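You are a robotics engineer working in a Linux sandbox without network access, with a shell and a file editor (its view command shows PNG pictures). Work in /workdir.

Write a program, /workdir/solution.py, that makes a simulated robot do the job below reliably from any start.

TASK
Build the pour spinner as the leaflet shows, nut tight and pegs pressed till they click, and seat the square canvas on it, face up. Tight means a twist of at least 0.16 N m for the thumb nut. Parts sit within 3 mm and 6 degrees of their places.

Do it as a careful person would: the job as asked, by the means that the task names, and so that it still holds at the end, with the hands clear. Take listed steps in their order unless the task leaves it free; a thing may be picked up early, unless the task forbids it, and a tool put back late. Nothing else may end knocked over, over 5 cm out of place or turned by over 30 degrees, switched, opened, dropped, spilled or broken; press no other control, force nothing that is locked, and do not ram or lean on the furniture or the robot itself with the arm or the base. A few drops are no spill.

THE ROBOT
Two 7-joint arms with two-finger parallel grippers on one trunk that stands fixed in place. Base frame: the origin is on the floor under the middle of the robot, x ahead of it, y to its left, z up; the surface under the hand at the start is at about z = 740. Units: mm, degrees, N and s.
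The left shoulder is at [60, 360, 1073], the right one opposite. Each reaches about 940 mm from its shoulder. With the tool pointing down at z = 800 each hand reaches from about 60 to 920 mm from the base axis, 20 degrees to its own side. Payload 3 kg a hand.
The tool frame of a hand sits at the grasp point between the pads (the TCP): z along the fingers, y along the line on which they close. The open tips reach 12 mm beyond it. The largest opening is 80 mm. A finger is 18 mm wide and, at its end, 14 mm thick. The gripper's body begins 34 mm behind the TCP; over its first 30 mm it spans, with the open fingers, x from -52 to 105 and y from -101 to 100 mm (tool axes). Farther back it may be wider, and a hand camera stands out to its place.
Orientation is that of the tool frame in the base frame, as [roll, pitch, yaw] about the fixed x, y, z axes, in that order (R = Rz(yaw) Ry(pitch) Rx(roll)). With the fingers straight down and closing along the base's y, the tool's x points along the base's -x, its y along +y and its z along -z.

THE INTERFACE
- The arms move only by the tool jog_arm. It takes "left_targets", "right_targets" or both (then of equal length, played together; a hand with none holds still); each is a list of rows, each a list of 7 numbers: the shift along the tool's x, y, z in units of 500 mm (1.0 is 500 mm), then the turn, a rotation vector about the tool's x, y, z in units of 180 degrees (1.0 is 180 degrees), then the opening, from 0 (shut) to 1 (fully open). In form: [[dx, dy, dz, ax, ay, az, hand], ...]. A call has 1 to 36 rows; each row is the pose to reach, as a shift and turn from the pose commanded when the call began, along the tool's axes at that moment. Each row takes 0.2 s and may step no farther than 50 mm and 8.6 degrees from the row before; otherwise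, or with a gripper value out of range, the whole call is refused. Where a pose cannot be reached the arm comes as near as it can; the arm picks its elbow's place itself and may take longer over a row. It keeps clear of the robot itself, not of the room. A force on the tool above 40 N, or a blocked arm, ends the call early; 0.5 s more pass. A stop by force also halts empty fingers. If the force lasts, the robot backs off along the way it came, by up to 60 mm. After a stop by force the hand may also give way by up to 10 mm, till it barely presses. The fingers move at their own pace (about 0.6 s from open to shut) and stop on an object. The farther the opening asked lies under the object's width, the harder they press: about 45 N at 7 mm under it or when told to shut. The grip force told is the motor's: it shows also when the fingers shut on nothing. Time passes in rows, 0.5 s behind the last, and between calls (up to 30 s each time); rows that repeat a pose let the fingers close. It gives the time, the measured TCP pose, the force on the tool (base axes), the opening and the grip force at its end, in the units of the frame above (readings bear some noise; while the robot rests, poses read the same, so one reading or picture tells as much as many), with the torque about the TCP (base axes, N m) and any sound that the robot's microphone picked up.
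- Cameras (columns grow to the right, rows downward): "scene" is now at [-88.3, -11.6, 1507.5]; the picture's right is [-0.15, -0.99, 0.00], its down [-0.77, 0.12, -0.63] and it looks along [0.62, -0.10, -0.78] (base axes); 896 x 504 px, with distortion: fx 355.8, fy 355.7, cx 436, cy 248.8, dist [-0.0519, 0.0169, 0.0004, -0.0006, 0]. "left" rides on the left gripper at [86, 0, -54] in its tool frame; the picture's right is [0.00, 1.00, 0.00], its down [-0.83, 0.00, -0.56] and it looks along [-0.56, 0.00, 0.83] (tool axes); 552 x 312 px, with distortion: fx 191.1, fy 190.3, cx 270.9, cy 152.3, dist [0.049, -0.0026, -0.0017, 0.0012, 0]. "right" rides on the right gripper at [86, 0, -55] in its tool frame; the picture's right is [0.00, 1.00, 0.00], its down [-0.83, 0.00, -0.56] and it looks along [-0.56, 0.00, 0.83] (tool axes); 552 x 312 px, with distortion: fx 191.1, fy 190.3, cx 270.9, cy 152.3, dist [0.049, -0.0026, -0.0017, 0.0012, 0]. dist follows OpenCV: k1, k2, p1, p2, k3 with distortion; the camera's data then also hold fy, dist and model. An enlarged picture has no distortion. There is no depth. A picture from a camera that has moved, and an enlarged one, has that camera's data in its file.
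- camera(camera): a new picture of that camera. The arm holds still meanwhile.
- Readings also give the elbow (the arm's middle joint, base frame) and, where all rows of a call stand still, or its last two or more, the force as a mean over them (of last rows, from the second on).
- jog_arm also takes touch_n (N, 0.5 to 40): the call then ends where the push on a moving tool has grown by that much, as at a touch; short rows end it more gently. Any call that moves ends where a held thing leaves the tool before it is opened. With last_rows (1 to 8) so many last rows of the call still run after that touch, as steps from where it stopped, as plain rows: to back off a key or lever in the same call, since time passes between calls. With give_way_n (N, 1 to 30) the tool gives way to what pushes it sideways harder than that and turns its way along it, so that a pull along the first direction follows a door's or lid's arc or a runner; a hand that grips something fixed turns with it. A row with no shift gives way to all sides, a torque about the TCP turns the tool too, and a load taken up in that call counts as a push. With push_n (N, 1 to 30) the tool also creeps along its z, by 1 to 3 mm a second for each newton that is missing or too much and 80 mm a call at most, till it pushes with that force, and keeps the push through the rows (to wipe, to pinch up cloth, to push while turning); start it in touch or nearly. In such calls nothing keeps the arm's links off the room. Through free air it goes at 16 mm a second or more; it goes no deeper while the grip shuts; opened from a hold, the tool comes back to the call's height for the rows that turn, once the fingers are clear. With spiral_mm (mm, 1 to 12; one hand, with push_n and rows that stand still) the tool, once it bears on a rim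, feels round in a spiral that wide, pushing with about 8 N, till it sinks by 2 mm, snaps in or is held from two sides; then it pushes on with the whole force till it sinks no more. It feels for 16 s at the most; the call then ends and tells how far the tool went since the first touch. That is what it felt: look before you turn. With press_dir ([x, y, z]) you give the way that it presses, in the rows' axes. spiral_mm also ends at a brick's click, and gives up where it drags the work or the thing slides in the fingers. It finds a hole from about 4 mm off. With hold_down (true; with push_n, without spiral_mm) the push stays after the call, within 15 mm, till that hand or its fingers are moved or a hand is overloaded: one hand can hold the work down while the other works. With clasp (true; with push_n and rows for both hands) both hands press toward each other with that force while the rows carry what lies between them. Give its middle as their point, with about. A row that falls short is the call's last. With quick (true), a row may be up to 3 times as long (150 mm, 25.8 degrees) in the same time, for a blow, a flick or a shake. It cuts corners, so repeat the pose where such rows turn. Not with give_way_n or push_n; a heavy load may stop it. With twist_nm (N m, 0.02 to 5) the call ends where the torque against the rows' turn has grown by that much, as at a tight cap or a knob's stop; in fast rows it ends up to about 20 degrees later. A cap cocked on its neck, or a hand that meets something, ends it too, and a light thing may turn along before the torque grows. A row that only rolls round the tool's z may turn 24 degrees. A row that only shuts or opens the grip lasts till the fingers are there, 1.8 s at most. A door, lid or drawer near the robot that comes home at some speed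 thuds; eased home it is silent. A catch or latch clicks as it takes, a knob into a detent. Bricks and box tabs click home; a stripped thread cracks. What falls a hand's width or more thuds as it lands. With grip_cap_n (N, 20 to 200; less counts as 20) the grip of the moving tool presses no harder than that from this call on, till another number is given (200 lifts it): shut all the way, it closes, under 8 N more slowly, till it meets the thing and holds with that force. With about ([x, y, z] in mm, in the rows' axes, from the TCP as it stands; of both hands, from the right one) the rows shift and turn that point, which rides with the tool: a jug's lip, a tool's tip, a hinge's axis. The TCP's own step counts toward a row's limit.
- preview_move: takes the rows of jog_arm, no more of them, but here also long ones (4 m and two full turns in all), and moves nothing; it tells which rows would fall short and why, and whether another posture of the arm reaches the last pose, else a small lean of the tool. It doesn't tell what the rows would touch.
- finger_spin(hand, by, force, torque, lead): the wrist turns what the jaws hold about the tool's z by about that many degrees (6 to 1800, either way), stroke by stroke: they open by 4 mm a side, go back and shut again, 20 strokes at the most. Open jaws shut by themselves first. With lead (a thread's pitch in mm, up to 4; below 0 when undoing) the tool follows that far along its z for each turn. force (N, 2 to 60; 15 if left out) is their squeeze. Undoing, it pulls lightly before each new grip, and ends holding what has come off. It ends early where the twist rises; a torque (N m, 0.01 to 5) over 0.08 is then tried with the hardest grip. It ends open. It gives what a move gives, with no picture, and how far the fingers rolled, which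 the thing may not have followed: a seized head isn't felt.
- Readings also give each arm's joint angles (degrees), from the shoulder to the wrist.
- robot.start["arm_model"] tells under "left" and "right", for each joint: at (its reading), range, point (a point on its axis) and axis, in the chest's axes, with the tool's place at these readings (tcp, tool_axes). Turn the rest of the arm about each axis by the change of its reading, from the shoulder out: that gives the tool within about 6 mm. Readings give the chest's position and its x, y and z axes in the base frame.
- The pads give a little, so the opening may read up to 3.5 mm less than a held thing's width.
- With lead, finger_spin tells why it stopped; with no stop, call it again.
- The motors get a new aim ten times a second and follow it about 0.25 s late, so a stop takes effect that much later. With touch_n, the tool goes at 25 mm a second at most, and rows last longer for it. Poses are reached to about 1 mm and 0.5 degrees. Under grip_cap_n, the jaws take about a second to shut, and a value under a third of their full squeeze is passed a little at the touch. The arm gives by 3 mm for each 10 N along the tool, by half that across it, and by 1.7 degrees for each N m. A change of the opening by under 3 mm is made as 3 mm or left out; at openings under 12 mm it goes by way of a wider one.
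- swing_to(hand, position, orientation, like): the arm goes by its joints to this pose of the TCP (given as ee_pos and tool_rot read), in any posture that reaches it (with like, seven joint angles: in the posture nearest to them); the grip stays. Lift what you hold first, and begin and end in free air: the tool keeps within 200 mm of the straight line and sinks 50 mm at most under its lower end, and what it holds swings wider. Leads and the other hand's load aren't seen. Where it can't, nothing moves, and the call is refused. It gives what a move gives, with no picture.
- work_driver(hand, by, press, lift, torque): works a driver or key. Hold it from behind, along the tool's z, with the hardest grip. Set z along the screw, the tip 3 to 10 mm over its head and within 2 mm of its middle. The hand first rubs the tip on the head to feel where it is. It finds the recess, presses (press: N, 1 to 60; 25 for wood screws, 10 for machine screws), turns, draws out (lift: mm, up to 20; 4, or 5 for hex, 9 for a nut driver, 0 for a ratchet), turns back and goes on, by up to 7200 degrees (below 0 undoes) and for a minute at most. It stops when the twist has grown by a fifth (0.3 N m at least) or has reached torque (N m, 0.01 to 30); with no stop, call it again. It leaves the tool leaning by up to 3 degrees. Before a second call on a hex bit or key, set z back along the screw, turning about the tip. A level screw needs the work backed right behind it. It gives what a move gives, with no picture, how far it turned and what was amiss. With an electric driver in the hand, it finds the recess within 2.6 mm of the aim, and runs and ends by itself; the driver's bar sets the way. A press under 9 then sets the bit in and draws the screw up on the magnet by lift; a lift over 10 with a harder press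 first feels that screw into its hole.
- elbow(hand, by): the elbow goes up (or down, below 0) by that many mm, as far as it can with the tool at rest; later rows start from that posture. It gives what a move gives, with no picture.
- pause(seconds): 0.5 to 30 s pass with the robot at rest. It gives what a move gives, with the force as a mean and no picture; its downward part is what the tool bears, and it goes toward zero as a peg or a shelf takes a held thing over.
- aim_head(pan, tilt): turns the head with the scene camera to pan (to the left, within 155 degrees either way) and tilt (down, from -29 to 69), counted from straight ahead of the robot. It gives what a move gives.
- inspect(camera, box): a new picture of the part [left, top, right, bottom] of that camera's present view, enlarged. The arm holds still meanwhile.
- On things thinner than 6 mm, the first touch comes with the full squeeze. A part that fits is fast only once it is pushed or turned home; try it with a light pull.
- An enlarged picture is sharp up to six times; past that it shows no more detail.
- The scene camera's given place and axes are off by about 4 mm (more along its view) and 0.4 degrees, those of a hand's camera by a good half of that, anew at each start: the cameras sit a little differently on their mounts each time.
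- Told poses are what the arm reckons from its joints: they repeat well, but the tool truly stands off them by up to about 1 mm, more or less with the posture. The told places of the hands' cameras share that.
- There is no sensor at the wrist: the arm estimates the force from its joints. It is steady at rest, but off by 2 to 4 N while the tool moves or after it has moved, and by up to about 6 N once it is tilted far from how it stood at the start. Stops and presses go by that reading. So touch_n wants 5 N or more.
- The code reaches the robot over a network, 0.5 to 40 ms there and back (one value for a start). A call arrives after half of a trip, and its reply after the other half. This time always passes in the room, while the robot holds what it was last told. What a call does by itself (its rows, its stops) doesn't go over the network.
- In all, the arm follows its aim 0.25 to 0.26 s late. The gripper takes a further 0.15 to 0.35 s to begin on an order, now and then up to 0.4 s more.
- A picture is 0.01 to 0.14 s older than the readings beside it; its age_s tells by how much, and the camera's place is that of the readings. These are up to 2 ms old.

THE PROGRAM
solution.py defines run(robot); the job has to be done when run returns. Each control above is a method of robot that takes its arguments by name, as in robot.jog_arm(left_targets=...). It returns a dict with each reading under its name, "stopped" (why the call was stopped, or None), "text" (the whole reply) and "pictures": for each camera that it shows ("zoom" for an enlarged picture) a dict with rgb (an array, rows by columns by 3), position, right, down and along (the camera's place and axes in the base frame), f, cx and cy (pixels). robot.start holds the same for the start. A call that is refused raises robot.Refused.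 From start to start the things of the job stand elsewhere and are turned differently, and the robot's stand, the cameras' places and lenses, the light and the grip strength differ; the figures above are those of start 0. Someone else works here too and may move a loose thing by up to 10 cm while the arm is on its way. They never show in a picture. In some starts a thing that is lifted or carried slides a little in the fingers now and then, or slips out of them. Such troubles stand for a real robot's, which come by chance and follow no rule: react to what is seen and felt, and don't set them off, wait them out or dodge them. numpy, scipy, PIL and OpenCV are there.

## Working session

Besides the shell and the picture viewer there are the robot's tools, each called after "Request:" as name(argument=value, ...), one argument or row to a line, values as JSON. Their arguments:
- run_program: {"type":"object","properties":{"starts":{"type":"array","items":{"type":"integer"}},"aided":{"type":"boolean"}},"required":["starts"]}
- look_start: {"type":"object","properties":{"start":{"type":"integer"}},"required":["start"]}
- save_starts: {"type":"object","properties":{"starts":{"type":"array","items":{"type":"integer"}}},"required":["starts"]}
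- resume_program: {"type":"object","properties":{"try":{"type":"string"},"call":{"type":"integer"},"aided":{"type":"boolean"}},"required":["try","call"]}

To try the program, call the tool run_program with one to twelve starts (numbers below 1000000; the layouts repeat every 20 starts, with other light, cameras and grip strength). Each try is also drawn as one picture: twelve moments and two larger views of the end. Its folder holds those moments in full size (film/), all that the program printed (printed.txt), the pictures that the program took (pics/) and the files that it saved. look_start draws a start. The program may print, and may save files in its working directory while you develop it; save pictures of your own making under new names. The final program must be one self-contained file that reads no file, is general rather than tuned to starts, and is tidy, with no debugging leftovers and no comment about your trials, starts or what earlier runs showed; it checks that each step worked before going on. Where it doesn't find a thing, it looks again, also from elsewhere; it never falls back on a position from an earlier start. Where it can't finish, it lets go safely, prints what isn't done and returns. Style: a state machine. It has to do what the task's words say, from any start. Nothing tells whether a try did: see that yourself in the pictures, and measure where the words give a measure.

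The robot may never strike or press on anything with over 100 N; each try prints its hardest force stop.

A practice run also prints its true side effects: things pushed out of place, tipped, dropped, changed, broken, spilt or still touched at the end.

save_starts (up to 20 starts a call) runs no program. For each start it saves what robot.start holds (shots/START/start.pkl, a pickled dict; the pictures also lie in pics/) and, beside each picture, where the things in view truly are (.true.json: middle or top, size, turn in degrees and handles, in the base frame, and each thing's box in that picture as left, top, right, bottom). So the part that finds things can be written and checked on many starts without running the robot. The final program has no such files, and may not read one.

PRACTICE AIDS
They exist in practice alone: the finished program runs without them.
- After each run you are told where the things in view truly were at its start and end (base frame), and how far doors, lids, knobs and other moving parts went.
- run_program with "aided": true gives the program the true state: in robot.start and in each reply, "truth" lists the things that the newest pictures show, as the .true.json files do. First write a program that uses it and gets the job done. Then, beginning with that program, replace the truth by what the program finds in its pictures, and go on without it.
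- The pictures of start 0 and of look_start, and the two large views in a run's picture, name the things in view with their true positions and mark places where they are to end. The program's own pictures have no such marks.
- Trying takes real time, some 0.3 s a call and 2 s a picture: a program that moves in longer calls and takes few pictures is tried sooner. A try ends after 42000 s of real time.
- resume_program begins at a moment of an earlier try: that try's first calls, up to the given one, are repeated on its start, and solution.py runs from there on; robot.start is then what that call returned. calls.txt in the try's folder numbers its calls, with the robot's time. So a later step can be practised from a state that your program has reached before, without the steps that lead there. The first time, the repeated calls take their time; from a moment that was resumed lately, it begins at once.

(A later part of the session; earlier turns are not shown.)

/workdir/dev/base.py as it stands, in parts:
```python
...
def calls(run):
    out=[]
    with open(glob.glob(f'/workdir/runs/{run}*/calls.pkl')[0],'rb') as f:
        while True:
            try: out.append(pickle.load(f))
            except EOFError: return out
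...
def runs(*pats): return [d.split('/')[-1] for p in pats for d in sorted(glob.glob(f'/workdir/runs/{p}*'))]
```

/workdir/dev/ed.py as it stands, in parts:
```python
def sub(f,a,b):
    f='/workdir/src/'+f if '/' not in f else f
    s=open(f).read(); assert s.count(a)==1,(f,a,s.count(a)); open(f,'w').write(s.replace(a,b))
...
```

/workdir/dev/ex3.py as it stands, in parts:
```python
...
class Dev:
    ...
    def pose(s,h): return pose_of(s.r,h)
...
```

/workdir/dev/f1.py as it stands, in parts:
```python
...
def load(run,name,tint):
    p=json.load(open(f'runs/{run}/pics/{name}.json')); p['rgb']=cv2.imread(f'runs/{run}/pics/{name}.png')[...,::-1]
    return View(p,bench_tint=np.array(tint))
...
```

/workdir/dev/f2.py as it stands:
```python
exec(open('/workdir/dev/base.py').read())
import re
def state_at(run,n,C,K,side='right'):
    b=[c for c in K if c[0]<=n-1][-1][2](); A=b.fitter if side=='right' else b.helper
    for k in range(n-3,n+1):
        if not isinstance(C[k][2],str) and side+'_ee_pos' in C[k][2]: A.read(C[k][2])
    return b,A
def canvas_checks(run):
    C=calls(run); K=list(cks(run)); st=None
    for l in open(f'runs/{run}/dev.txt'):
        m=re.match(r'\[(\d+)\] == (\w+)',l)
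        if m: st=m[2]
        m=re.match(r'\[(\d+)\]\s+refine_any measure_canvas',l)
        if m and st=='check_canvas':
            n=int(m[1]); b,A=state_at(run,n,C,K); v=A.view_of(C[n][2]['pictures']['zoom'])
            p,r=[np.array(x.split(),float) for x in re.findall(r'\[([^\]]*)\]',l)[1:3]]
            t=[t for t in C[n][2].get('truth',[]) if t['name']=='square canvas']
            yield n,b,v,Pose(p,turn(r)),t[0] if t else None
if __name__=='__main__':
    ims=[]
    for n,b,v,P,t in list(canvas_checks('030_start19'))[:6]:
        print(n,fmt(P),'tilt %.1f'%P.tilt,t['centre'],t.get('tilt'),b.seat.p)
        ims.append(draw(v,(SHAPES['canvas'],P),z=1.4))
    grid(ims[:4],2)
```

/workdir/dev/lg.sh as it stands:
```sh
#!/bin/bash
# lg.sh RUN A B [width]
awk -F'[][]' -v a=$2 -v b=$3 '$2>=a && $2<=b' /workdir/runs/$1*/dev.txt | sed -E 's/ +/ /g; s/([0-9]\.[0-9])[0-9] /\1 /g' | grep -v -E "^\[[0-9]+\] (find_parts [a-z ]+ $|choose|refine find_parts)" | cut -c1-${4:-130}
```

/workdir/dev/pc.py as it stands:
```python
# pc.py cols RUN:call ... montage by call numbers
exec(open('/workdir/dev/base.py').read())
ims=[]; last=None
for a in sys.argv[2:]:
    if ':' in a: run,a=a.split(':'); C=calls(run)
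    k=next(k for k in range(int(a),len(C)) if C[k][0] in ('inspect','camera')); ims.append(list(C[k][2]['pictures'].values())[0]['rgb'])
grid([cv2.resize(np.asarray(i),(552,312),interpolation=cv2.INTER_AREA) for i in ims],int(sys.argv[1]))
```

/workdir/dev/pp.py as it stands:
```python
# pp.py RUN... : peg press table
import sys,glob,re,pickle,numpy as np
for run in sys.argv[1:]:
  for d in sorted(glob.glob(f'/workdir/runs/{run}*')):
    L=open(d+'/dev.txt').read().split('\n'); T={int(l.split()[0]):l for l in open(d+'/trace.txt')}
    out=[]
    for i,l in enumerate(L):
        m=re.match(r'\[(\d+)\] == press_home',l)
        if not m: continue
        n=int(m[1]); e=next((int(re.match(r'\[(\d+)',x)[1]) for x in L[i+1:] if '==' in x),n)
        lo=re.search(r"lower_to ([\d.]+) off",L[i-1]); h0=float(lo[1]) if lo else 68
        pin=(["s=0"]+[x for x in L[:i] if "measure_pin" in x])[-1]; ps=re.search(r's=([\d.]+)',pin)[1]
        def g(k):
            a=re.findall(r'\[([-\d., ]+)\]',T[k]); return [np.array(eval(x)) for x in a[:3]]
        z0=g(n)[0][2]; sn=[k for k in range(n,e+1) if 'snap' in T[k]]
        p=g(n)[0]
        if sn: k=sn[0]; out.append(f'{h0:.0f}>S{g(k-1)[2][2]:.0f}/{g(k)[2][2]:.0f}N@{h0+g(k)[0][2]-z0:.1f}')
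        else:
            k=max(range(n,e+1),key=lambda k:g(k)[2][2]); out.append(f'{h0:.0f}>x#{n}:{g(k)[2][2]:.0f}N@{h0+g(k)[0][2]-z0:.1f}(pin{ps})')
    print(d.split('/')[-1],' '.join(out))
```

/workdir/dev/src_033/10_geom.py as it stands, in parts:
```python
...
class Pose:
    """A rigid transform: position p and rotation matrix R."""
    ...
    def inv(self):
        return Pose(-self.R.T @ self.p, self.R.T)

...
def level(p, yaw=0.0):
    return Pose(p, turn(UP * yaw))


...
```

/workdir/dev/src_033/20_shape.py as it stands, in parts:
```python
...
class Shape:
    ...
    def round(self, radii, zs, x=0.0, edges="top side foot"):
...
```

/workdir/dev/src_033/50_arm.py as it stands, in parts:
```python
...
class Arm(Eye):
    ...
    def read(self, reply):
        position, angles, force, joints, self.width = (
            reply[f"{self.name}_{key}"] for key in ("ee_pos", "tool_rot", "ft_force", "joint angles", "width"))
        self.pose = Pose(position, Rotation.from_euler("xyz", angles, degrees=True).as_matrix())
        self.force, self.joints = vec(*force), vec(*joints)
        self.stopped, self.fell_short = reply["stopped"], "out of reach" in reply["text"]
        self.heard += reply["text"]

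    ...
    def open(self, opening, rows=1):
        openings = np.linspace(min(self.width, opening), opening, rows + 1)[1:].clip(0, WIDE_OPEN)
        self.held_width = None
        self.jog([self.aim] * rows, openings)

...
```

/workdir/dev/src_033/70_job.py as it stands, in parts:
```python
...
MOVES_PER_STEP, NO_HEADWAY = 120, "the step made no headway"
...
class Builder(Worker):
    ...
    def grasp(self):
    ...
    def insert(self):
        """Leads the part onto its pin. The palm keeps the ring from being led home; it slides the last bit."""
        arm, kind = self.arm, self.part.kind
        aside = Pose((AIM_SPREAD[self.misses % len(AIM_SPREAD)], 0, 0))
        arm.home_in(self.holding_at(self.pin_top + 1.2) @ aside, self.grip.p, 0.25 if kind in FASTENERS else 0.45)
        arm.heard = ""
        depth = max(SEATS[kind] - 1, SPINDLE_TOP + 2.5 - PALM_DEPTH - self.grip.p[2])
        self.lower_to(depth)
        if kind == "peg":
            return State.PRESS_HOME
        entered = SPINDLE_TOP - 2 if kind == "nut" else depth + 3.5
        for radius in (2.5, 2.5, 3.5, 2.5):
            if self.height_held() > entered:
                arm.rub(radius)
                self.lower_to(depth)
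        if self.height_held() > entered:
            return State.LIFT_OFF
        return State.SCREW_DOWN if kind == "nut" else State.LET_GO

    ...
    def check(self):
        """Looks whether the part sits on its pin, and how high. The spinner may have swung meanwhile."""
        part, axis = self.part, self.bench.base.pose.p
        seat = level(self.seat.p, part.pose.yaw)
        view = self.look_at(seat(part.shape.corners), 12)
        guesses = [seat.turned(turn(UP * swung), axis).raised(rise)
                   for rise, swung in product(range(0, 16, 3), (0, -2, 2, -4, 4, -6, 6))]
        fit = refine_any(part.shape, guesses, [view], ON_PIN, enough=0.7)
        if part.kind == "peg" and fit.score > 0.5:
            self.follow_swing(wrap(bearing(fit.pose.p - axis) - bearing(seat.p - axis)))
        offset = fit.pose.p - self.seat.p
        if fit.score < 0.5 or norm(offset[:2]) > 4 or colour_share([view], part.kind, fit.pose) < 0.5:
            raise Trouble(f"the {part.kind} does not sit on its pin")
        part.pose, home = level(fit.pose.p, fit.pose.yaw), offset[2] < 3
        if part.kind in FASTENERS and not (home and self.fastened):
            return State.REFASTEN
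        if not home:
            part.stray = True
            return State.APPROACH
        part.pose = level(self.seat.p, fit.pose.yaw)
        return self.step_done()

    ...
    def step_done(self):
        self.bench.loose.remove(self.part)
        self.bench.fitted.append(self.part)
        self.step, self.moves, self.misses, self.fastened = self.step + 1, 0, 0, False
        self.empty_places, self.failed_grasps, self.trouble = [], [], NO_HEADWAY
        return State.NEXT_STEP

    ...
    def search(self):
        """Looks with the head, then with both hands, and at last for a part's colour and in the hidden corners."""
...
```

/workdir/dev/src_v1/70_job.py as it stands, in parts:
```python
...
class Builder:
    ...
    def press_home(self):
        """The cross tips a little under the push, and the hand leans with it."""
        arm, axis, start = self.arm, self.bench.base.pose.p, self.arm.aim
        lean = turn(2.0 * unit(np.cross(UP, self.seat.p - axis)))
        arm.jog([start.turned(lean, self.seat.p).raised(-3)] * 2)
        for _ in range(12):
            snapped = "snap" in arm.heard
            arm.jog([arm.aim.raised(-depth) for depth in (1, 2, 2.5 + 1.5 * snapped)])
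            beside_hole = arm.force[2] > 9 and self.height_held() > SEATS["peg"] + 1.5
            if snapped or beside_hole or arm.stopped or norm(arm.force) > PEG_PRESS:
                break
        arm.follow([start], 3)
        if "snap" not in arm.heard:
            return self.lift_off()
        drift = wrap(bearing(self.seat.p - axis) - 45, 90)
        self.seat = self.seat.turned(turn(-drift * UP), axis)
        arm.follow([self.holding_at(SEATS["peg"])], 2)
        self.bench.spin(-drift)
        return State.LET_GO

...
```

```bash
cd /workdir && cat src/65_work.py
```

```text
# ------------------------------------------------------------------ moving about and measuring

STEPS = ("ring", "hub", "blue arm", "orange arm", "nut", "peg", "peg", "peg", "peg", "canvas")
FASTENERS = ("nut", "peg")

# The hand's yaw for fitting each part, which lays the cross out as the leaflet shows it.
FITTING_YAWS = {"ring": 45, "hub": 45, "blue arm": -45, "orange arm": 45, "nut": 135}


def convincing(kind, fit):
    return fit.score > (0.7 if kind in ("hub", "canvas") else 0.75)


def overhead(point, yaw=0):
    """The hand's pose for a picture of something large from above."""
    return Pose(point + UP * 130 - 25 * heading(yaw), fingers_down(yaw) @ turn((0, 15, 0)))


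class Worker:
    """The robot at its bench. The right arm fits the parts, the left one fetches what the right cannot take.

    Only one arm works at a time. Part is the thing being worked on, grip its pose in the
    tool frame and seat the pose in which it belongs.
    """

    def __init__(self, robot):
        self.robot = robot
        self.head, self.fitter, self.helper = Head(robot), Arm(robot, "right"), Arm(robot, "left")
        self.arms, self.arm = (self.fitter, self.helper), self.fitter
        self.bench = self.part = self.grip = self.seat = None
        self.step = 0
        self.empty_places = []

    def travel(self, goal, opening=None):
        """Takes the working arm to a pose, over all that stands on the bench."""
        arm = self.arm
        arm.opening = arm.opening if opening is None else min(opening, WIDE_OPEN)
        body = hand_cloud(round(max(arm.width, arm.opening)))
        if arm.held_width:
            body = np.vstack([body, self.grip(self.part.shape.cloud)])
        terrain = self.bench.terrain(self.part if arm.held_width else None)
        path = arm.chain.sweep(arm.aim, goal, 22 if arm.held_width else 36)
        needed = vec(*(pose.p[2] + max(0.0, terrain.lift(pose(body), 22) + 14) for pose in path))
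        needed = np.max([needed, np.append(needed[1:], 0), np.append(0, needed[:-1])], axis=0)
        heights = np.minimum(np.maximum.accumulate(needed), np.maximum.accumulate(needed[::-1])[::-1])
        arm.move(*map(Pose.at_height, path, heights), goal, step=28 if arm.held_width else 45)
        arm.settle()

    def park(self):
        self.travel(self.arm.parking)
        self.arm.straighten()

    def use(self, arm):
        if arm is not self.arm:
            self.park()
            self.arm = arm

    def withdraw(self, height=HOVER):
        self.arm.move(self.arm.aim.raised(height), step=20)

    def ease_up(self, height, tuck=0):
        """Lifts a part that may be caught on something. Tells whether it came free."""
        out = self.arm.aim.backed(tuck)
        return self.arm.feel(out, out.raised(height), step=2.5, force=9) < 3

    def push(self, thing, stroke):
        entry = stroke.start.backed(stroke.tuck)
        self.use(stroke.arm)
        self.travel(entry.raised(30), 0)
        self.arm.feel(entry, stroke.start, stroke.end, step=4, force=8)
        thing.pose = thing.pose.shifted((self.arm.pose.p - stroke.start.p) * (0.9, 0.9, 0))
        self.ease_up(HOVER, stroke.tuck)

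    def swing(self, degrees):
        """Leads the cross round with the hand."""
        axis, start = self.bench.base.pose.p, self.arm.aim
        angles = np.linspace(0, degrees, 2 + int(abs(degrees) / 1.5))
        self.arm.follow([start.turned(turn(UP * angle), axis) for angle in angles[1:]], 4)
        self.follow_swing(degrees)

    def follow_swing(self, degrees):
        self.bench.spin(degrees)
        self.seat = self.seat.turned(turn(UP * degrees), self.bench.base.pose.p)

    def turn_cross(self, degrees):
        """Sets the fingers astride an arm of the cross and turns it."""
        self.use(self.fitter)
        arm, axis = self.arm, self.bench.base.pose.p
        easy = arm.chain.easy_yaw(axis) - degrees / 2
        yaw = easy + wrap(self.bench.cross[0].pose.yaw - easy, 180)
        astride = Pose(axis + UP * SEATS["nut"] - 55 * heading(yaw), fingers_down(yaw))
        self.travel(astride.raised(35), WIDTHS["blue arm"] + JAW_PLAY)
        if arm.feel(astride, step=4) > 3:
            raise Trouble("the fingers met something at the cross")
        arm.jog([arm.aim] * 4, WIDTHS["blue arm"] + np.linspace(JAW_PLAY, 2.5, 4))
        self.swing(degrees)
        arm.settle()
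        self.withdraw()

    def drift(self):
        """How far the fitted parts have turned from where the leaflet shows them."""
        return next((wrap(thing.pose.yaw - FITTING_YAWS[kind], period)
                     for kind, period in (("blue arm", 180), ("hub", 90))
                     for thing in self.bench.fitted if thing.kind == kind), 0)

    def free_seats(self, kind):
        """Where a part of a kind can go, turned as the hand is to hold it."""
        axis, drift = self.bench.base.pose.p + UP * SEATS[kind], self.drift()
        if kind == "canvas":
            return [level(axis, 90 + wrap(drift, 90))]
        if kind != "peg":
            return [level(axis, FITTING_YAWS[kind] + (kind != "nut") * drift)]
        studs = [level(axis + STUD_REACH * heading(yaw + drift), wrap(yaw + drift - 90, 180) + 90)
                 for yaw in (45, 135, 225, 315)]
        return [stud for stud in studs if all(norm(stud.p - thing.pose.p) > 20 for thing in self.bench.fitted)]

    def holding_at(self, height):
        """The hand's pose that holds the part square over its seat, with its underside at a height over the bench."""
        tool = self.seat.at_height(self.bench.z + height) @ self.grip.inv()
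        spin = wrap(self.seat.yaw - hand_yaw(tool))
        if self.part.kind in ("hub", *ARMS):
            spin = 90 * round(spin / 90)
        return tool.turned(turn(UP * spin), self.seat.p)

    def height_held(self):
        return (self.arm.pose @ self.grip).p[2] - self.bench.z

    def lower_to(self, height):
        """Lowers the held part till its underside is at a height or it meets something."""
        self.arm.feel(self.arm.aim.raised(height - self.height_held()), step=2.5)
        self.part.pose = self.arm.pose @ self.grip

    # -------------------------------------------------------------- looking

    def look_at(self, points, margin):
        """An enlarged picture by the working hand, which knows what the fitted parts hide."""
        view = self.arm.look_at(points, margin)
        view.cover.add(shape_of(self.bench.fitted), Pose(), edges=False)
        return view

    def viewpoints(self, point, radius):
        """Hand poses with a free sight of a place, from the sides that the arm can get to; low if need be."""
        arm, bench, terrain = self.arm, self.bench, self.bench.terrain()
        things = shape_of(bench.fixtures + bench.fitted + bench.loose)
        for yaw in arm.chain.easy_yaw(point) + np.linspace(-140, 140, 9):
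            for away, height in ((0.7 * radius, 60 + radius), (50, 35), (100, 35)):
                pose = Pose(point + UP * height - away * heading(yaw), fingers_down(yaw))
                pose = pose.raised(max(0.0, terrain.lift(pose(hand_cloud(WIDE_OPEN)), 22) + 14))
                eye = (pose @ arm.mount).p
                hidden = things.hides((point + radius * unit(eye - point))[None], eye)[0]
                if not hidden and reach_cost(arm, arm.joints, pose, terrain)[1] is not None:
                    yield pose
                    break

    def look_round(self, point, radius):
        """Up to five enlarged pictures of a place, by the nearer hand."""
        self.use(min(self.arms, key=lambda arm: norm(arm.chain.shoulder - point) + 40 * (arm is self.helper)))
        poses, views = list(self.viewpoints(point, radius)), []
        for pose in poses[::1 + len(poses) // 6]:
            self.travel(pose, WIDE_OPEN)
            views.append(self.look_at(point + radius * vec(*product((-0.7, 0.7), repeat=3)), 35))
            views[-1].cover.add(shape_of(self.bench.loose), Pose(), edges=False)
        return views

    def vantages(self, base):
        """High places from which the hands overlook the bench."""
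        places = ((self.helper, -120, 330, 0), (self.helper, 40, 260, -60), (self.fitter, -60, -250, 0),
                  (self.fitter, -20, 0, 20))
        for arm, ahead, left, yaw in places:
            out = (base + (ahead, left, 0) - arm.chain.shoulder) * (1, 1, 0)
            place = arm.chain.shoulder + unit(out) * min(norm(out), 680)
            yield arm, Pose(place, fingers_down(yaw) @ turn((0, 20, 0))).at_height(base[2] + 320)

    def overlook(self, base):
        """From parking: wide pictures by both hands. The fitter stays over the base."""
        views = []
        for arm, pose in self.vantages(base):
            if arm is not self.arm:
                self.arm.move(self.arm.parking)
                self.arm = arm
            arm.opening = WIDE_OPEN / 2
            arm.move(pose)
            arm.settle()
            if not arm.calibrated:
                arm.calibrate()
            views.append(arm.look_wide())
        return views

    def work_area(self):
        corners = product((AREA_START[0], AREA_END[0]), (-430, AREA_END[1]), [0])
        return self.head.look_at(self.bench.base.pose(list(corners)), 0)

    def worth_a_look(self, place):
        return all(norm((place - empty)[:2]) > 15 for empty in self.empty_places)

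    def missing(self):
        return [kind for kind, count in Counter(STEPS[self.step:]).items() if len(self.bench.stock(kind)) < count]

    def take_stock(self, views):
        """Lists the parts on the bare bench anew; later pictures make up for what the first does not show."""
        def wanted(place):
            return (place[0] < farthest and self.worth_a_look(place)
                    and not lookalikes.hides(place[None], view.pose.p)[0])

        bench, farthest = self.bench, self.bench.base.pose.p[0] + AREA_END[0]
        bench.loose = bench.stock("canvas")
        for view, kind in product(views, Counter(STEPS[self.step:-1])):
            lookalikes = bench.lookalikes(kind)
            for fit in find_parts(view, kind, bench.z, wanted) if kind in self.missing() else []:
                part = Thing(kind, fit.pose)
                if kind in self.missing() and bench.vacant((part.corners + part.middle) / 2).mean() > 0.9:
                    bench.loose.append(part)

    def locate(self, part, view):
        """The exact pose of a part that should lie on the bare bench under the hand, or None."""
        seen = find_parts(view, part.kind, self.bench.z, lambda place: norm(place - part.middle) < 25)
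        guesses = [fit.pose for fit in seen] + around(part.pose, 6)
        fit = refine_any(part.shape, guesses, [view], ON_SUPPORT, reach=4)
        return fit.pose if fit.score > max(0.66, 1.5 - colour_share([view], part.kind, fit.pose)) else None

    def identify(self, clue, views):
        """The best fit of a suspected part, however it lies, in pictures from all round it."""
        bench, kind, shape, place, reach = self.bench, clue.kind, clue.shape, clue.middle, clue.shape.radius + 45
        fits = [refine(shape, clue.pose, views, ANYWHERE)]
        fits += [refine(shape, Pose(seat.p, R), views, ON_PIN)
                 for seat in self.free_seats(kind) if norm(seat.p - place) < reach for R in resting_turns(kind)[0]]
        fits += [refine(shape, fit.pose, views, ANYWHERE) for view in views for fit in find_parts(
            view, kind, bench.z, lambda spot: norm(spot - place) < 45 and bench.vacant(spot[None])[0])]
        for shade in shades(kind)[-2:]:
            bulk = Bulk(views, kind, shade, bench.lookalikes(kind), vec(*place[:2] - reach, bench.z - 3), place + reach,
                        2 + shape.radius / 50)
            fits += map(bulk.fit, bulk.clumps(bench.vacant)[:2])
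        return best_fit(fit for fit in fits if colour_share(views, kind, fit.pose) > 0.5)

    def measure_base(self):
        base, views = self.bench.base, []
        pose = base.pose
        for yaw in (0, 90):
            self.travel(Pose(pose.p + UP * 130, fingers_down(yaw)))
            views.append(self.look_at(pose(base.shape.corners), 10))
            pose = refine(base.shape, pose, views, ROUND_ON_SUPPORT, reach=6).pose
            views.append(self.look_at(pose([UP * 60, UP * SPINDLE_TOP]), 12))
        fit = refine(base.shape, pose, views, UNTURNED)
        if fit.score < 0.5:
            raise Trouble("the base does not show clearly")
        return fit.pose.p

    def measure_cross(self, views):
        """Follows the fitted parts round, as far as they have turned on the spindle.

        Their edges tell the turn but for quarter turns, which their colours decide.
        """
        fitted, axis = self.bench.fitted, self.bench.base.pose
        rotor = shape_of(fitted, axis)

        def likeness(yaw):
            return sum(np.sum(2 * colour_hits(view, thing.kind, thing.pose.turned(turn(UP * yaw), axis.p)) - 1)
                       for view, thing in product(views, fitted) if thing.kind not in GREY_KINDS) - abs(wrap(yaw)) / 6

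        guesses = [level(axis.p, yaw) for yaw in sorted(range(-44, 45, 4), key=abs)]
        fit = refine_any(rotor, guesses, views, ON_PIN, enough=0.6, reach=4)
        yaw = max((fit.pose.yaw + quarter for quarter in (0, 90, -90, 180)), key=likeness)
        fit = refine_any(rotor, around(level(axis.p, yaw), 3), views, (3, 3, 0.1, 0.3, 0.3, 10))
        if fit.score < 0.45:
            raise Trouble("the spinner does not show clearly")
        self.bench.spin(fit.pose.yaw)
        middle = fit.pose(UP * SEATS["peg"])
        if norm((middle - axis.p)[:2]) > 1.8:
            self.bench.move_base(middle)

    def look_at_cross(self):
        view = self.arm.look_at(shape_of(self.bench.fitted).corners, 25)
        if self.arm.held_width:
            view.cover.add(self.part.shape, self.arm.pose @ self.grip, edges=False)
        self.measure_cross([view])

    def measure_spinner(self):
        """With an empty hand: sees whether the base has been shifted, and how the cross is turned."""
        self.use(self.fitter)
        bench, base = self.bench, self.bench.base
        self.travel(overhead(base.pose.p + UP * 50), WIDE_OPEN)
        guesses = around(base.pose, 8) + [find_flat(self.arm.look_wide(), "base", bench.z).pose]
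        fit = refine_any(base.shape, guesses, [self.arm.look_at(base.corners, 40)], ROUND_ON_SUPPORT, reach=6)
        shifted = norm(fit.pose.p - base.pose.p) > 2.5
        if shifted:
            bench.move_base(fit.pose.p)
        if len(bench.fitted) > 1:
            self.look_at_cross()
        if shifted:
            bench.move_base(self.measure_base())

    def calibrate_head(self):
        axis = self.bench.base.pose
        rotor = shape_of(self.bench.fitted, axis)
        view = self.head.look_at(axis(rotor.corners), 15)
        fit = refine_any(rotor, around(axis, 2.5), [view], (20, 20, 5, 0.01, 0.01, 20), reach=2)
        if fit.score > 0.35:
            self.head.agree(fit.pose, axis)

    def measure_grip(self, view):
        """Sees how the part sits in the fingers now, for it may have slid. Tells whether it shows clearly."""
        tool, shape = self.arm.pose, self.part.shape
        fit = refine(shape, tool @ self.grip, [view], (5, 0.5, 0.05, 0.05, 0.05, 0.3), tool.R)
        if fit.score < 0.85:
            guesses = [tool @ Pose((along, 0, down), turn((0, pitch, 0))) @ self.grip
                       for along, down, pitch in product((-6, 0, 6), (0, 2.5, 5), (-12, 0, 12))]
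            slid = refine_any(shape, guesses, [view], (9, 0.5, 9, 0.3, 15, 0.3), axes=tool.R)
            fit = slid if slid.score > fit.score + 0.08 else fit
        self.grip = tool.inv() @ fit.pose
        view.cover.add(shape, fit.pose, edges=False)
        return convincing(self.part.kind, fit)

    def measure_pin(self, view):
        """Moves the seat onto the spindle or stud as it shows beside the held part. Tells whether it does."""
        carriers = self.bench.cross if self.part.kind == "peg" else [self.bench.base]
        carrier = min(carriers, key=lambda thing: abs(thing.pose.inv()(self.seat.p)[1]))
        view.cover.add(shape_of(thing for thing in self.bench.fitted if thing is not carrier), Pose(), edges=False)
        fit = refine_any(carrier.shape, around(carrier.pose, 2.5), [view], (2, 2, 0.02, 0.02, 0.02, 1.5), reach=2)
        if fit.score > 0.6:
            self.seat = fit.pose @ carrier.pose.inv() @ self.seat
        return fit.score > 0.6

    def measure_canvas(self, canvas):
        self.use(self.fitter)
        views = []
        for yaw in (0, 80):
            self.travel(overhead(canvas.middle, yaw), WIDE_OPEN)
            views.append(self.arm.look_at(canvas.corners, 20))
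        fit = refine_any(canvas.shape, around(canvas.pose, 10), views, ANYWHERE, enough=0.93, reach=8)
        if not convincing("canvas", fit):
            raise Trouble("the canvas is not where it was")
        canvas.pose = fit.pose if fit.pose.tilt > 1 else level(fit.pose.p, fit.pose.yaw)
```

```bash
cd /workdir && sh dev/lg.sh 033_start52 288 385 170; python3 dev/pc.py 3 033_start52:308 033_start52:327 033_start52:345
```

```text
[289] refine_any measure_cross s=0.7 [ 659.3 -141.7 740.28] rv[ 0.1 0.1 -0. ]
[289] refine_any measure_cross s=0.8 [ 659.4 -141.6 740.28] rv[ 0.1 0.1 -0. ]
[292] refine measure_grip peg s=0.9 at [ 596.7 -204.7 839.6] d=[-0.7 -1.0 -0. ] r=[0. 0. 0.]
[292] measure_grip True [ 0.9 0. 14.1 ] rv[ -0. 180. -0.]
[292] refine_any measure_pin orange arm s=0.9 [ 659.7 -141.8 792.29] rv[-0. 0. 44.9]
[292] == insert peg 
[294] home_in miss [ 0.0 0. -0.21]
[295] lower_to 71.2 off [ 0.3 -0.99]
[295] == press_home peg 
[304] == let_go peg 
[307] == check peg 
[308] refine_any check peg s=0.7 [ 596.9 -204.5 810.38] rv[-0.2 0.7 45. ]
[308] == refasten peg 
[312] home_in miss [ 0.0 -0.0 0.48]
[313] lower_to 67.4 off [-0.2 0.04]
[313] == press_home peg 
[323] == let_go peg 
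[326] == check peg 
[327] refine_any check peg s=0.7 [ 601.3 -208.9 811.65] rv[-0.9 0.4 49. ]
[327] == refasten peg 
[331] home_in miss [-0.4 -0.1 -0.85]
[332] lower_to 66.7 off [-0.3 -0.68]
[332] == press_home peg 
[341] == let_go peg 
[344] == check peg 
[345] refine_any check peg s=0.7 [ 600.1 -205.6 809.52] rv[-0.1 0. 49.1]
[345] == refasten peg 
[349] home_in miss [-0.1 -0.3 -0.58]
[350] lower_to 66.8 off [-0.1 -0.64]
[350] == press_home peg 
[360] == let_go peg 
[363] == check peg 
[364] refine_any check peg s=0.9 [ 596.2 -202.4 809.12] rv[-0.8 1.8 44.8]
[364] == refasten peg 
[368] home_in miss [-0.3 -0.1 0.22]
[369] lower_to 67.6 off [-0.2 0.25]
[369] == press_home peg 
[379] == let_go peg 
[382] == check peg 
[383] refine_any check peg s=0.9 [ 592.8 -198.1 809.01] rv[-0.7 1.5 41.4]
[383] == refasten peg 
```

View /workdir/pics/m.png

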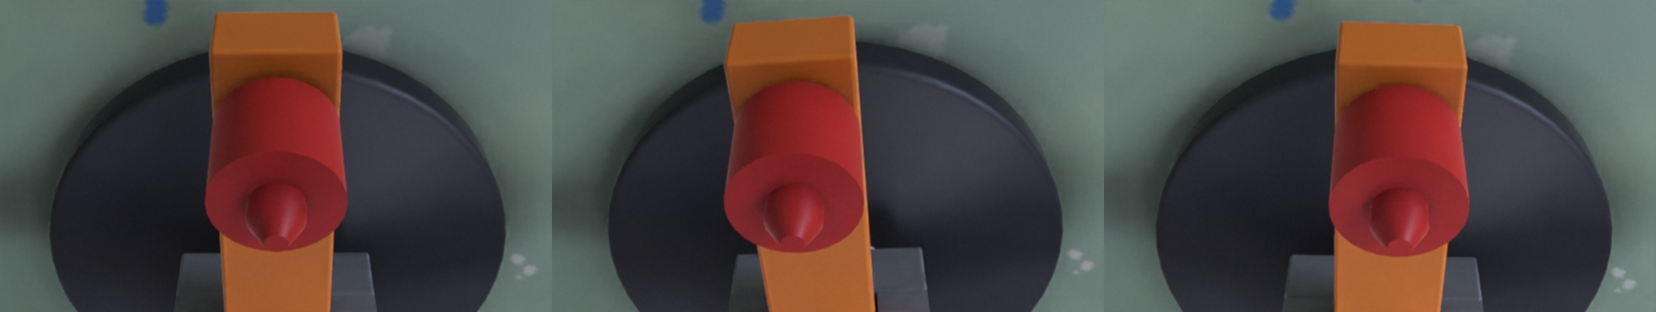

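```bash
cd /workdir && grep -n "heard\|fastened" src/*.py dev/*.py | grep -v solution_ | cut -c1-170; python3 dev/pp.py 033 | cut -c1-260; python3 dev/sm.py 033_start53; cat runs/033_start53/printed.txt | tail -20 | cut -c1-300
```

```text
src/50_arm.py:56:        self.held_width, self.heard = None, ""
src/50_arm.py:69:        self.heard += reply["text"]
src/70_job.py:42:        self.moves, self.misses, self.fastened = 0, 0, False
src/70_job.py:157:        self.grip, self.fastened = Pose(arm.pose.p, grasp.R).inv() @ part.pose, False
src/70_job.py:217:        arm.heard = ""
src/70_job.py:240:                self.fastened = True
src/70_job.py:246:        """Pushes the peg till it is heard to snap in. The cross tips a little, and the hand leans with it."""
src/70_job.py:252:            snapped = "snap" in arm.heard
src/70_job.py:258:        self.fastened = "snap" in arm.heard
src/70_job.py:259:        if not self.fastened:
src/70_job.py:295:        if part.kind in FASTENERS and not (home and self.fastened):
src/70_job.py:310:        arm.heard = ""
src/70_job.py:312:        if is_nut and self.fastened:
src/70_job.py:319:        self.step, self.moves, self.misses, self.fastened = self.step + 1, 0, 0, False
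dev/hooks2.py:84:        for k, v in dict(fastened=False, failed_grasps=[], clues=[], empty_places=[]).items(): b.__dict__.setdefault(k, v)
dev/sm.py:15:    print(d.split('_')[-1],''.join(out).replace('REC@','!').replace('@','')[:520]); print('    ',{k:v for k,v in low.items() if v<0.72 and not k.startswith((
dev/x1.py:9:            a.heard = ''
dev/x1.py:11:            stop = a.stopped; print('spin', tq, stop, a.heard[a.heard.find('fingers rolled'):][:40].replace('\n', ' '), nut())
dev/x1.py:15:        a.settle(); m0 = a.moment[2]; a.jog([a.aim], [0]); y0 = hand_yaw(a.pose); a.heard = ''
dev/x1.py:20:            if abs(a.moment[2]) > limit or 'heard' in a.heard: break
dev/x1.py:21:        print(a.heard[a.heard.find('heard'):][:20]); a.open(44); a.move(*a.chain.sweep(a.aim, start.at_height(a.aim.p[2]))); print('after', nut())
033_start39 72>x#165:11N@70.8(pin0.77) 72>S15/14N@61.1 69>S17/15N@60.1 73>x#269:13N@71.0(pin0.85) 71>S17/13N@61.3 69>S13/13N@60.8
033_start50 70>S17/18N@60.0 69>S14/15N@61.2 72>S14/19N@60.2 70>S14/14N@61.0
033_start52 70>x#176:21N@63.2(pin0.91) 68>S16/17N@59.7 69>S17/16N@59.8 71>x#295:26N@61.6(pin0.96) 67>S15/19N@60.0 67>x#332:32N@59.5(pin0.96) 67>x#350:34N@58.7(pin0.96) 68>x#369:31N@58.7(pin0.96) 67>x#388:32N@58.7(pin0.96) 68>x#407:32N@58.6(pin0.96) 67>x#426:32
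033_start53 69>S13/16N@60.8 69>S11/11N@60.6 72>x#277:9N@70.9(pin0.95) 73>x#292:12N@70.7(pin0.93) 73>x#309:13N@70.6(pin0.95) 72>S13/17N@61.3 68>S8/12N@60.6
033_start54 70>S18/18N@60.1 69>S16/17N@60.7 70>S16/14N@60.9 70>S17/18N@60.9
033_start55 70>S17/16N@61.0 69>S13/12N@60.7 71>S16/16N@61.2 69>S16/15N@60.2
033_start56 73>S13/12N@61.1 72>x#278:12N@69.3(pin0.85) 70>S14/15N@59.8 69>S11/10N@61.6 69>S14/15N@60.0
033_start57 70>S14/13N@61.4 69>S18/16N@59.9 69>S14/14N@61.3 69>S16/15N@60.3
033_start58 70>S18/15N@60.5 70>S15/17N@60.5 70>S14/13N@61.2 69>S16/15N@61.4
033_start59 71>x#192:12N@69.7(pin0.94) 70>S13/16N@61.1 70>S15/15N@60.1 70>S12/10N@62.4 69>S15/15N@60.2
033_start70 69>S15/15N@61.0 70>S17/17N@61.1 71>S18/18N@61.0 68>S16/15N@61.4
033_start71 70>S14/13N@61.2 68>S14/13N@60.5 68>S9/12N@61.4 69>S18/19N@60.1
start53  :SV ring:agoi.c, hub:agoi.c, peg:agdagd blue:agoi.c, oran:agoi.c, nut:agoi.sc, peg:agoi.pc,agdagoi.pc,agdagoi.p^oi.p^oi.p^oi.pc,agdagoi.pc, canv:TAKESEATCHECF
     {'find_flat base': 0.6, 'find_flat canvas': 0.41, 'survey canvas': 0.71, 'measure_cross ': 0.62, 'measure_spinner base': 0.54, 'calibrate_head ': 0.56} []
steps done 10 cpu 65
```

```bash
cd /workdir && cat > dev/pull.py <<'EOF'
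# pull.py RUN... : the hardest upward pull on a gripped peg after its click
import sys,glob,re,numpy as np
allp=[]
for run in sys.argv[1:]:
  for d in sorted(glob.glob(f'/workdir/runs/{run}*')):
    try: T={int(l.split()[0]):l for l in open(d+'/trace.txt')}
    except FileNotFoundError: continue
    out=[]
    for k,l in T.items():
        if 'snap' not in l: continue
        fs=[]
        for j in range(k,k+8):
            if j not in T or 'inspect' in T[j]: break
            a=re.findall(r'\[([-\d., ]+)\]',T[j])
            fs.append(eval(a[2])[2])
        out.append(f'{k}:{min(fs):.0f}'); allp.append(min(fs))
    print(d.split('/')[-1],' '.join(out))
print(np.percentile(allp,[0,5,25,50,100]),len(allp))
EOF
python3 dev/pull.py 030 032 033
```

```text
030_start10 353:-1 430:0 473:-1 533:-1
030_start11 
030_start17 
030_start18 238:-1 283:-1 348:-2 448:-1
030_start19 215:-2 302:-2 408:-2 497:-2
030_start30 223:-1 266:-0 309:-2 447:-2
030_start31 333:-3 379:-2 423:-2 496:-2
030_start32 230:-0 276:1 351:-1 456:1
030_start33 184:-2 225:0 306:-1 356:-2
030_start34 187:-2 229:-0 273:-2 335:-0
030_start35 199:-1 242:-1 287:-2 344:-2
030_start36 243:0 284:0 347:-3 440:-0
032_start11 262:-0 305:-0 382:-1 423:-1
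032_start17 214:-1 259:-1 317:-1 370:-0
032_start19 335:-1 446:-2 549:-1 592:-1
032_start37 208:-2 250:-1 310:-1 370:-0
032_start38 215:-4 325:-4 414:-4 471:-4
032_start51 270:-3 315:-2 373:-1 418:-2
033_start39 189:-1 233:-2 292:-1 334:-1
033_start50 218:-2 262:-2 307:-1 363:-2
033_start52 200:-1 246:-0 319:-1
033_start53 195:-2 238:-2 335:-2 386:-2
033_start54 184:-1 226:-1 280:-2 337:-2
033_start55 211:-1 253:-3 295:-1 350:-0
033_start56 239:-3 302:-3 345:-3 399:-2
033_start57 190:-2 235:-1 290:-1 367:-1
033_start58 192:-4 235:-2 294:-2 348:-1
033_start59 215:-1 281:-2 325:-2 375:-2
033_start70 216:-2 258:-2 301:-1 359:-2
033_start71 244:-2 288:-2 331:-2 377:-2
[-4.4  -3.05 -1.9  -1.5   0.7 ] 111
```

```bash
cd /workdir && cat dev/ed.py && python3 - <<'EOF'
import pickle
C=pickle.load(open('runs/033_start53/calls.pkl','rb'))
print(type(C),len(C))
it=list(C.items()) if isinstance(C,dict) else list(enumerate(C))
print(str(it[-1])[:600])
EOF
cat dev/f3.py | head -30
```

```text
def sub(f,a,b):
    f='/workdir/src/'+f if '/' not in f else f
    s=open(f).read(); assert s.count(a)==1,(f,a,s.count(a)); open(f,'w').write(s.replace(a,b))
def between(f,a,b,new):
    f='/workdir/src/'+f if '/' not in f else f
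    s=open(f).read(); i=s.index(a); j=s.index(b,i+1) if b else len(s); open(f,'w').write(s[:i]+new+s[j:])
<class 'tuple'> 3
(2, {'stopped': None, 'text': 't: 0.0\nleft_ee_pos: [527.8, 217.1, 1079.0]\nleft_tool_rot: [180.0, 0.0, 180.0]\nleft_ft_force: [0.0, 0.0, 0.0]\nleft_moment: [0.0, 0.0, 0.0]\nleft_width: 80.0\nleft_finger_force: 0.0\nleft_joint angles: [10.2, -10.3, 6.5, 129.0, 1.3, 61.2, 16.0]\nleft_elbow: [82.1, 346.0, 1399.0]\nright_ee_pos: [518.4, -228.7, 1010.6]\nright_tool_rot: [-180.0, 0.0, -180.0]\nright_ft_force: [0.0, 0.0, 0.0]\nright_moment: [0.0, 0.0, 0.0]\nright_width: 80.0\nright_finger_force: 0.1\nright_joint angles: [10.3, -7.7, 5.7, 137.0, 1.0, 50.7, 15.3]\nright_elbow: [97.1, -344.9, 1397.0]\n
__name__='x'
exec(open('/workdir/dev/f2.py').read())
from multiprocessing import Pool
def true_base(run,C):
    for _,_,r in C[:40]:
        for t in ([] if isinstance(r,str) else r.get('truth',[])):
            if t['name']=='spinner base': return vec(*t['centre'][:2],740)
def one(run):
    try: C=calls(run); K=list(cks(run))
    except Exception: return ''
    b0=K[1][2](); T=true_base(run,C)
    if T is None or b0.bench is None: return ''
    s=f"{run[:3]}/{run.split('start')[1]:3} base0 {(b0.bench.base.pose.p-T).round(1)} mount {b0.fitter.mount.p.round(1)}"
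    for n,b,v,P,t in list(canvas_checks(run))[:2]:
        s+=f" | seat {(b.seat.p-T)[:2].round(1)} c-seat {(P.p-b.seat.p).round(1)} tilt {P.tilt:.1f} true {t and (t['centre'][2],t.get('tilt'))}"
    return re.sub(' +',' ',s)
import __main__; __main__.one=one; one.__module__='__main__'
if len(sys.argv)>1:
  with Pool(2) as p: print('\n'.join(x for x in p.map(one,runs(*sys.argv[1:])) if x))
```

```bash
cd /workdir && cat > dev/pz.py <<'EOF'
__name__='x'
exec(open('/workdir/dev/f2.py').read())
for run in runs(*sys.argv[1:]):
    C=calls(run); last=None
    for n,(_,_,r) in enumerate(C):
        if isinstance(r,str): continue
        ps=[(t['name'],t['centre'],t.get('tilt')) for t in r.get('truth',[]) if 'peg' in t['name'] and t['centre'][2]>815 and t['centre'][2]<830]
        if len(ps)==4 and ps!=last: print(run,n,ps); last=ps
EOF
python3 dev/pz.py 033_start53 | cut -c1-330 | tail -4
```

```text
033_start53 390 [('canvas peg', [671.0, 23.0, 823.0], 0), ('canvas peg', [548.0, -102.0, 824.0], 1), ('canvas peg', [547.0, 21.0, 824.0], 0), ('canvas peg', [672.0, -102.0, 823.0], 1)]
033_start53 391 [('canvas peg', [671.0, 23.0, 823.0], 0), ('canvas peg', [548.0, -102.0, 824.0], 1), ('canvas peg', [547.0, 21.0, 823.0], 0), ('canvas peg', [672.0, -101.0, 823.0], 0)]
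033_start53 421 [('canvas peg', [671.0, 23.0, 823.0], 0), ('canvas peg', [548.0, -102.0, 824.0], 1), ('canvas peg', [547.0, 21.0, 823.0], 0), ('canvas peg', [672.0, -102.0, 823.0], 0)]
033_start53 422 [('canvas peg', [670.0, 23.0, 823.0], 0), ('canvas peg', [548.0, -102.0, 824.0], 1), ('canvas peg', [547.0, 21.0, 823.0], 0), ('canvas peg', [672.0, -102.0, 823.0], 0)]
```

```bash
cd /workdir && python3 - <<'EOF'
exec(open('dev/ed.py').read())
sub('70_job.py','''        self.grip, self.fastened = Pose(arm.pose.p, grasp.R).inv() @ part.pose, False
''','''        self.grip, self.fastened, arm.heard = Pose(arm.pose.p, grasp.R).inv() @ part.pose, False, ""
''')
sub('70_job.py','''        arm.heard = ""
        depth = max(''','''        depth = max(''')
sub('70_job.py','''        self.fastened = "snap" in arm.heard
        if not self.fastened:
''','''        if "snap" not in arm.heard:
''')
sub('70_job.py','''        part, axis = self.part, self.bench.base.pose.p
        seat = level(self.seat.p, part.pose.yaw)
''','''        part, axis = self.part, self.bench.base.pose.p
        self.fastened |= part.kind == "peg" and "snap" in self.arm.heard
        seat = level(self.seat.p, part.pose.yaw)
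''')
sub('70_job.py','''        self.empty_places, self.failed_grasps, self.trouble = [], [], NO_HEADWAY
''','''        self.empty_places, self.failed_grasps, self.trouble, self.fitter.heard = [], [], NO_HEADWAY, ""
''')
EOF
grep -n "heard\|fastened" src/*.py | cut -c1-150; python3 dev/build.py final && python3 dev/lint.py; python3 dev/build.py 033_start52 307 && sed -n 1,40p dev/build.py
```

```text
src/50_arm.py:56:        self.held_width, self.heard = None, ""
src/50_arm.py:69:        self.heard += reply["text"]
src/70_job.py:42:        self.moves, self.misses, self.fastened = 0, 0, False
src/70_job.py:157:        self.grip, self.fastened, arm.heard = Pose(arm.pose.p, grasp.R).inv() @ part.pose, False, ""
src/70_job.py:239:                self.fastened = True
src/70_job.py:245:        """Pushes the peg till it is heard to snap in. The cross tips a little, and the hand leans with it."""
src/70_job.py:251:            snapped = "snap" in arm.heard
src/70_job.py:257:        if "snap" not in arm.heard:
src/70_job.py:282:        self.fastened |= part.kind == "peg" and "snap" in self.arm.heard
src/70_job.py:294:        if part.kind in FASTENERS and not (home and self.fastened):
src/70_job.py:309:        arm.heard = ""
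src/70_job.py:311:        if is_nut and self.fastened:
src/70_job.py:318:        self.step, self.moves, self.misses, self.fastened = self.step + 1, 0, 0, False
src/70_job.py:319:        self.empty_places, self.failed_grasps, self.trouble, self.fitter.heard = [], [], NO_HEADWAY, ""
2402 lines
resume at 307 check 668788
"""build.py [final | RUN CALL [STATE]] [+extra.py]"""
import sys, glob, pickle, base64
args=[a for a in sys.argv[1:] if not a.startswith('+')]; extra=[a[1:] for a in sys.argv[1:] if a.startswith('+')]
src='\n\n\n'.join(open(f).read().strip('\n') for f in sorted(glob.glob('/workdir/src/*.py')))+'\n'
if args!=['final']:
    src+=open('/workdir/dev/hooks.py').read()+open('/workdir/dev/hooks2.py').read()
    if args:
        cks=[]
        with open(glob.glob(f'/workdir/runs/{args[0]}*/ck.pkl')[0],'rb') as f:
            while True:
                try: cks.append(pickle.load(f))
                except EOFError: break
        n,name,blob=[c for c in cks if c[0]==int(args[1]) and (len(args)<3 or c[1]==args[2])][0]
        src+=f'\n_RESUME = ({n}, {name!r}, {base64.b64encode(blob)!r})\n'; print('resume at',n,name,len(blob))
    for e in extra: src+=open(e).read()
compile(src,'solution.py','exec'); open('/workdir/solution.py','w').write(src)
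```

```bash
cd /workdir && cat src/25_kit.py | head -40; cat > dev/hz.py <<'EOF'
# hz.py : heights seen at the check, less the seat's
import glob,re,sys,numpy as np,collections
S={'ring':None}
H=collections.defaultdict(list)
for d in sorted(glob.glob('/workdir/runs/0[23]*')):
    try: L=open(d+'/dev.txt').read().split('\n')
    except FileNotFoundError: continue
    z=None
    for l in L:
        m=re.search(r'refine measure_base base\s+s=\s*([\d.]+) at \[\s*([-\d. ]+)\]',l)
        if m: z=float(m[2].split()[2])
        m=re.search(r'\[(\d+)\] refine_any check ([a-z ]+?)\s+s=([\d.]+)\s+\[\s*([-\d. ]+)\]',l)
        if m and z and float(m[3])>0.5: H[m[2]].append((float(m[4].split()[2])-z,float(m[3]),d[-14:],int(m[1])))
for k,v in H.items():
    h=np.array([x[0] for x in v]); med=np.median(h)
    print(k,len(h),np.percentile(h,[0,2,25,50,75,98,100]).round(1))
    print('    ',[(round(x[0]-med,1),)+x[1:] for x in sorted(v,key=lambda x:-x[0])[:6]])
EOF
python3 dev/hz.py
```

```text
# ------------------------------------------------------------------ the kit (mm)

DISC_RIM, SPINDLE_FOOT, SPINDLE_SHOULDER, SPINDLE_TOP = 12.0, 24.0, 68.4, 81.0
THREAD_PITCH, THREAD_DEGREES = 1.25, 2100.0
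ARM_TOP, STUD_REACH, STUD_HEIGHT, PEG_BODY = 15.8, 88.5, 10.0, 20.0
REST_TOP, REST_HALF_WIDTH, CANVAS_HALF, CANVAS_THICKNESS = 35.0, 43.0, 90.0, 16.0
LEAFLET_HALF_WIDTH, LEAFLET_LEAN = 210.0, 30.0

ARMS = ("blue arm", "orange arm")

# The height of each part's underside over the bench once it is fitted, and the width by which it is gripped.
SEATS = {"ring": 24.0, "hub": 36.0, "blue arm": 52.0, "orange arm": 52.0, "nut": 70.0, "peg": 68.0, "canvas": 88.0}
WIDTHS = {"ring": 36.0, "hub": 50.0, "blue arm": 24.0, "orange arm": 24.0, "nut": 29.5, "peg": 24.0, "canvas": 16.0}


def base_shape():
    shape = Shape(1.5).round((70, 70), (0, DISC_RIM))
    radii, heights = np.linspace(70, 6, 5), np.linspace(DISC_RIM, SPINDLE_FOOT, 5)
    for k in range(4):
        shape.round(radii[k:k + 2], heights[k:k + 2], edges="")
    shape.spacing = 0.6
    shape.round((6, 6), (SPINDLE_FOOT, SPINDLE_SHOULDER), edges="top side")
    shape.round((4, 4), (SPINDLE_SHOULDER, 79.2), edges="top side")
    return shape.round((4, 3), (79.2, SPINDLE_TOP), edges="top")


def hub_shape():
    shape = Shape(1).block((-25, 25), (-25, 25), (0, 15.8)).circle(6.7, 15.8).circle(6.7, 0)
    for x, y in ((1, 1), (1, -1), (-1, 1), (-1, -1)):
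        xs, ys = (12.5 * x, 25 * x), (12.5 * y, 25 * y)
        shape.block(xs, ys, (15, 26), edges="top side").block(xs, ys, (26, 29), 2, "top side")
    return shape


def arm_shape(bridge):
    shape = Shape(1.5).block((-12.4, 12.4), (-12, 12), bridge)
    for side in (-1, 1):
        shape.block((12.4 * side, 104 * side), (-12, 12), (0, ARM_TOP))
    shape.spacing = 0.8
    for x in (-STUD_REACH, STUD_REACH):
```

```bash
cd /workdir; grep -m3 "measure_base" runs/033_start52/dev.txt; grep -m2 "check " runs/033_start52/dev.txt; grep "measure_base" runs/033_start52/dev.txt | tail -1
```

```text
[22]    refine measure_base base s=0.85 at [ 660.1 -141.6  740. ] d=[0.53 0.36 0.  ] r=[-0. -0. -0.]
[26]    refine measure_base base s=0.90 at [ 659.9 -141.5  740.2] d=[-0.12  0.11  0.17] r=[-0. -0.  0.]
[27]    refine measure_base base s=0.90 at [ 659.9 -141.5  740.3] d=[-0.07  0.    0.13] r=[ 0. -0.  0.]
[47] == check ring 
[48]    refine_any check ring s=0.88 [ 659.71 -141.93  764.74] rv[ 0.1  0.1 45. ]
[27]    refine measure_base base s=0.90 at [ 659.9 -141.5  740.3] d=[-0.07  0.    0.13] r=[ 0. -0.  0.]
```

```bash
cd /workdir && cat > dev/hz.py <<'EOF'
# hz.py : heights seen at the check, less the seat's
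import glob,re,sys,numpy as np,collections
S={"ring": 24.0, "hub": 36.0, "blue arm": 52.0, "orange arm": 52.0, "nut": 70.0, "peg": 68.0}
H=collections.defaultdict(list)
for d in sorted(glob.glob('/workdir/runs/0[23]*')):
    try: L=open(d+'/dev.txt').read().split('\n')
    except (FileNotFoundError,NotADirectoryError): continue
    z=None
    for l in L:
        m=re.search(r'measure_base base s=([\d.]+) at \[([^]]+)\]',l)
        if m: z=float(m[2].split()[2])
        m=re.search(r'\[(\d+)\]\s+refine_any check ([a-z ]+?) s=([\d.]+) \[([^]]+)\]',l)
        if m and z and float(m[3])>0.5: H[m[2]].append((round(float(m[4].split()[2])-z-S[m[2]],1),float(m[3]),d.split('/')[-1],int(m[1])))
for k,v in H.items():
    h=np.array([x[0] for x in v])
    print(k,len(h),np.percentile(h,[0,2,25,50,75,98,100]).round(1))
    print('    ',sorted(v,key=lambda x:-x[0])[:7])
EOF
python3 dev/hz.py; grep -n "ON_PIN" src/45_fit.py; sed -n '/^def refine_any/,/^def /p' src/45_fit.py
```

```text
ring 105 [-1.  -0.8  0.   0.3  0.5  0.9  1.2]
     [(1.2, 0.92, '025_start89', 48), (1.0, 0.92, '033_start59', 48), (0.9, 0.92, '027_start127', 47), (0.9, 0.93, '028_start168', 47), (0.9, 0.94, '030_start31', 49), (0.8, 0.91, '025_start87', 80), (0.8, 0.91, '027_start129', 48)]
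hub 104 [-1.5 -1.1 -0.6 -0.4 -0.1  0.2  0.6]
     [(0.6, 0.83, '025_start89', 65), (0.5, 0.82, '028_start168', 64), (0.2, 0.86, '028_start160', 85), (0.2, 0.81, '030_start30', 66), (0.2, 0.83, '030_start31', 66), (0.1, 0.86, '023_start63', 122), (0.1, 0.87, '023_start81', 72)]
blue arm 101 [-1.4 -1.2 -0.6 -0.3  0.   0.5  1. ]
     [(1.0, 0.91, '025_start89', 112), (0.9, 0.89, '028_start168', 130), (0.5, 0.87, '028_start160', 121), (0.5, 0.89, '033_start59', 123), (0.4, 0.86, '033_start70', 133), (0.3, 0.87, '025_start100', 99), (0.3, 0.93, '030_start30', 122)]
orange arm 98 [-1.4 -1.4 -0.8 -0.4 -0.   0.7  1.8]
     [(1.8, 0.9, '025_start89', 142), (0.9, 0.84, '027_start141', 249), (0.7, 0.91, '028_start168', 154), (0.6, 0.88, '032_start17', 151), (0.5, 0.91, '022_start66', 188), (0.4, 0.92, '025_start87', 204), (0.4, 0.9, '026_start109', 162)]
nut 97 [-3.2 -1.2 -0.6 -0.4 -0.2  0.2  0.8]
     [(0.8, 0.73, '022_start66', 216), (0.2, 0.81, '021_start22', 166), (0.2, 0.82, '023_start67', 482), (0.1, 0.8, '021_start49', 171), (0.1, 0.88, '023_start64', 277), (0.1, 0.7, '023_start66', 542), (0.1, 0.93, '028_start160', 196)]
peg 403 [-0.8 -0.5  0.2  0.6  1.   2.1  3.7]
     [(3.7, 0.94, '028_start164', 312), (3.5, 0.95, '027_start140', 344), (3.4, 0.73, '033_start52', 327), (2.9, 0.97, '028_start162', 209), (2.7, 0.98, '033_start52', 188), (2.3, 0.92, '025_start89', 330), (2.1, 0.87, '023_start65', 355)]
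10:ON_PIN = (3, 3, 5, 2, 2, 10)
def refine_any(shape, guesses, views, freedom, enough=1.0, **options):
    """The best fit from several guesses. One that scores enough ends the search."""
    fits = []
    for guess in guesses:
        fits.append(refine(shape, guess, views, freedom, **options))
        if fits[-1].score > enough:
            break
    return best_fit(fits)


def around(pose, spread):
```

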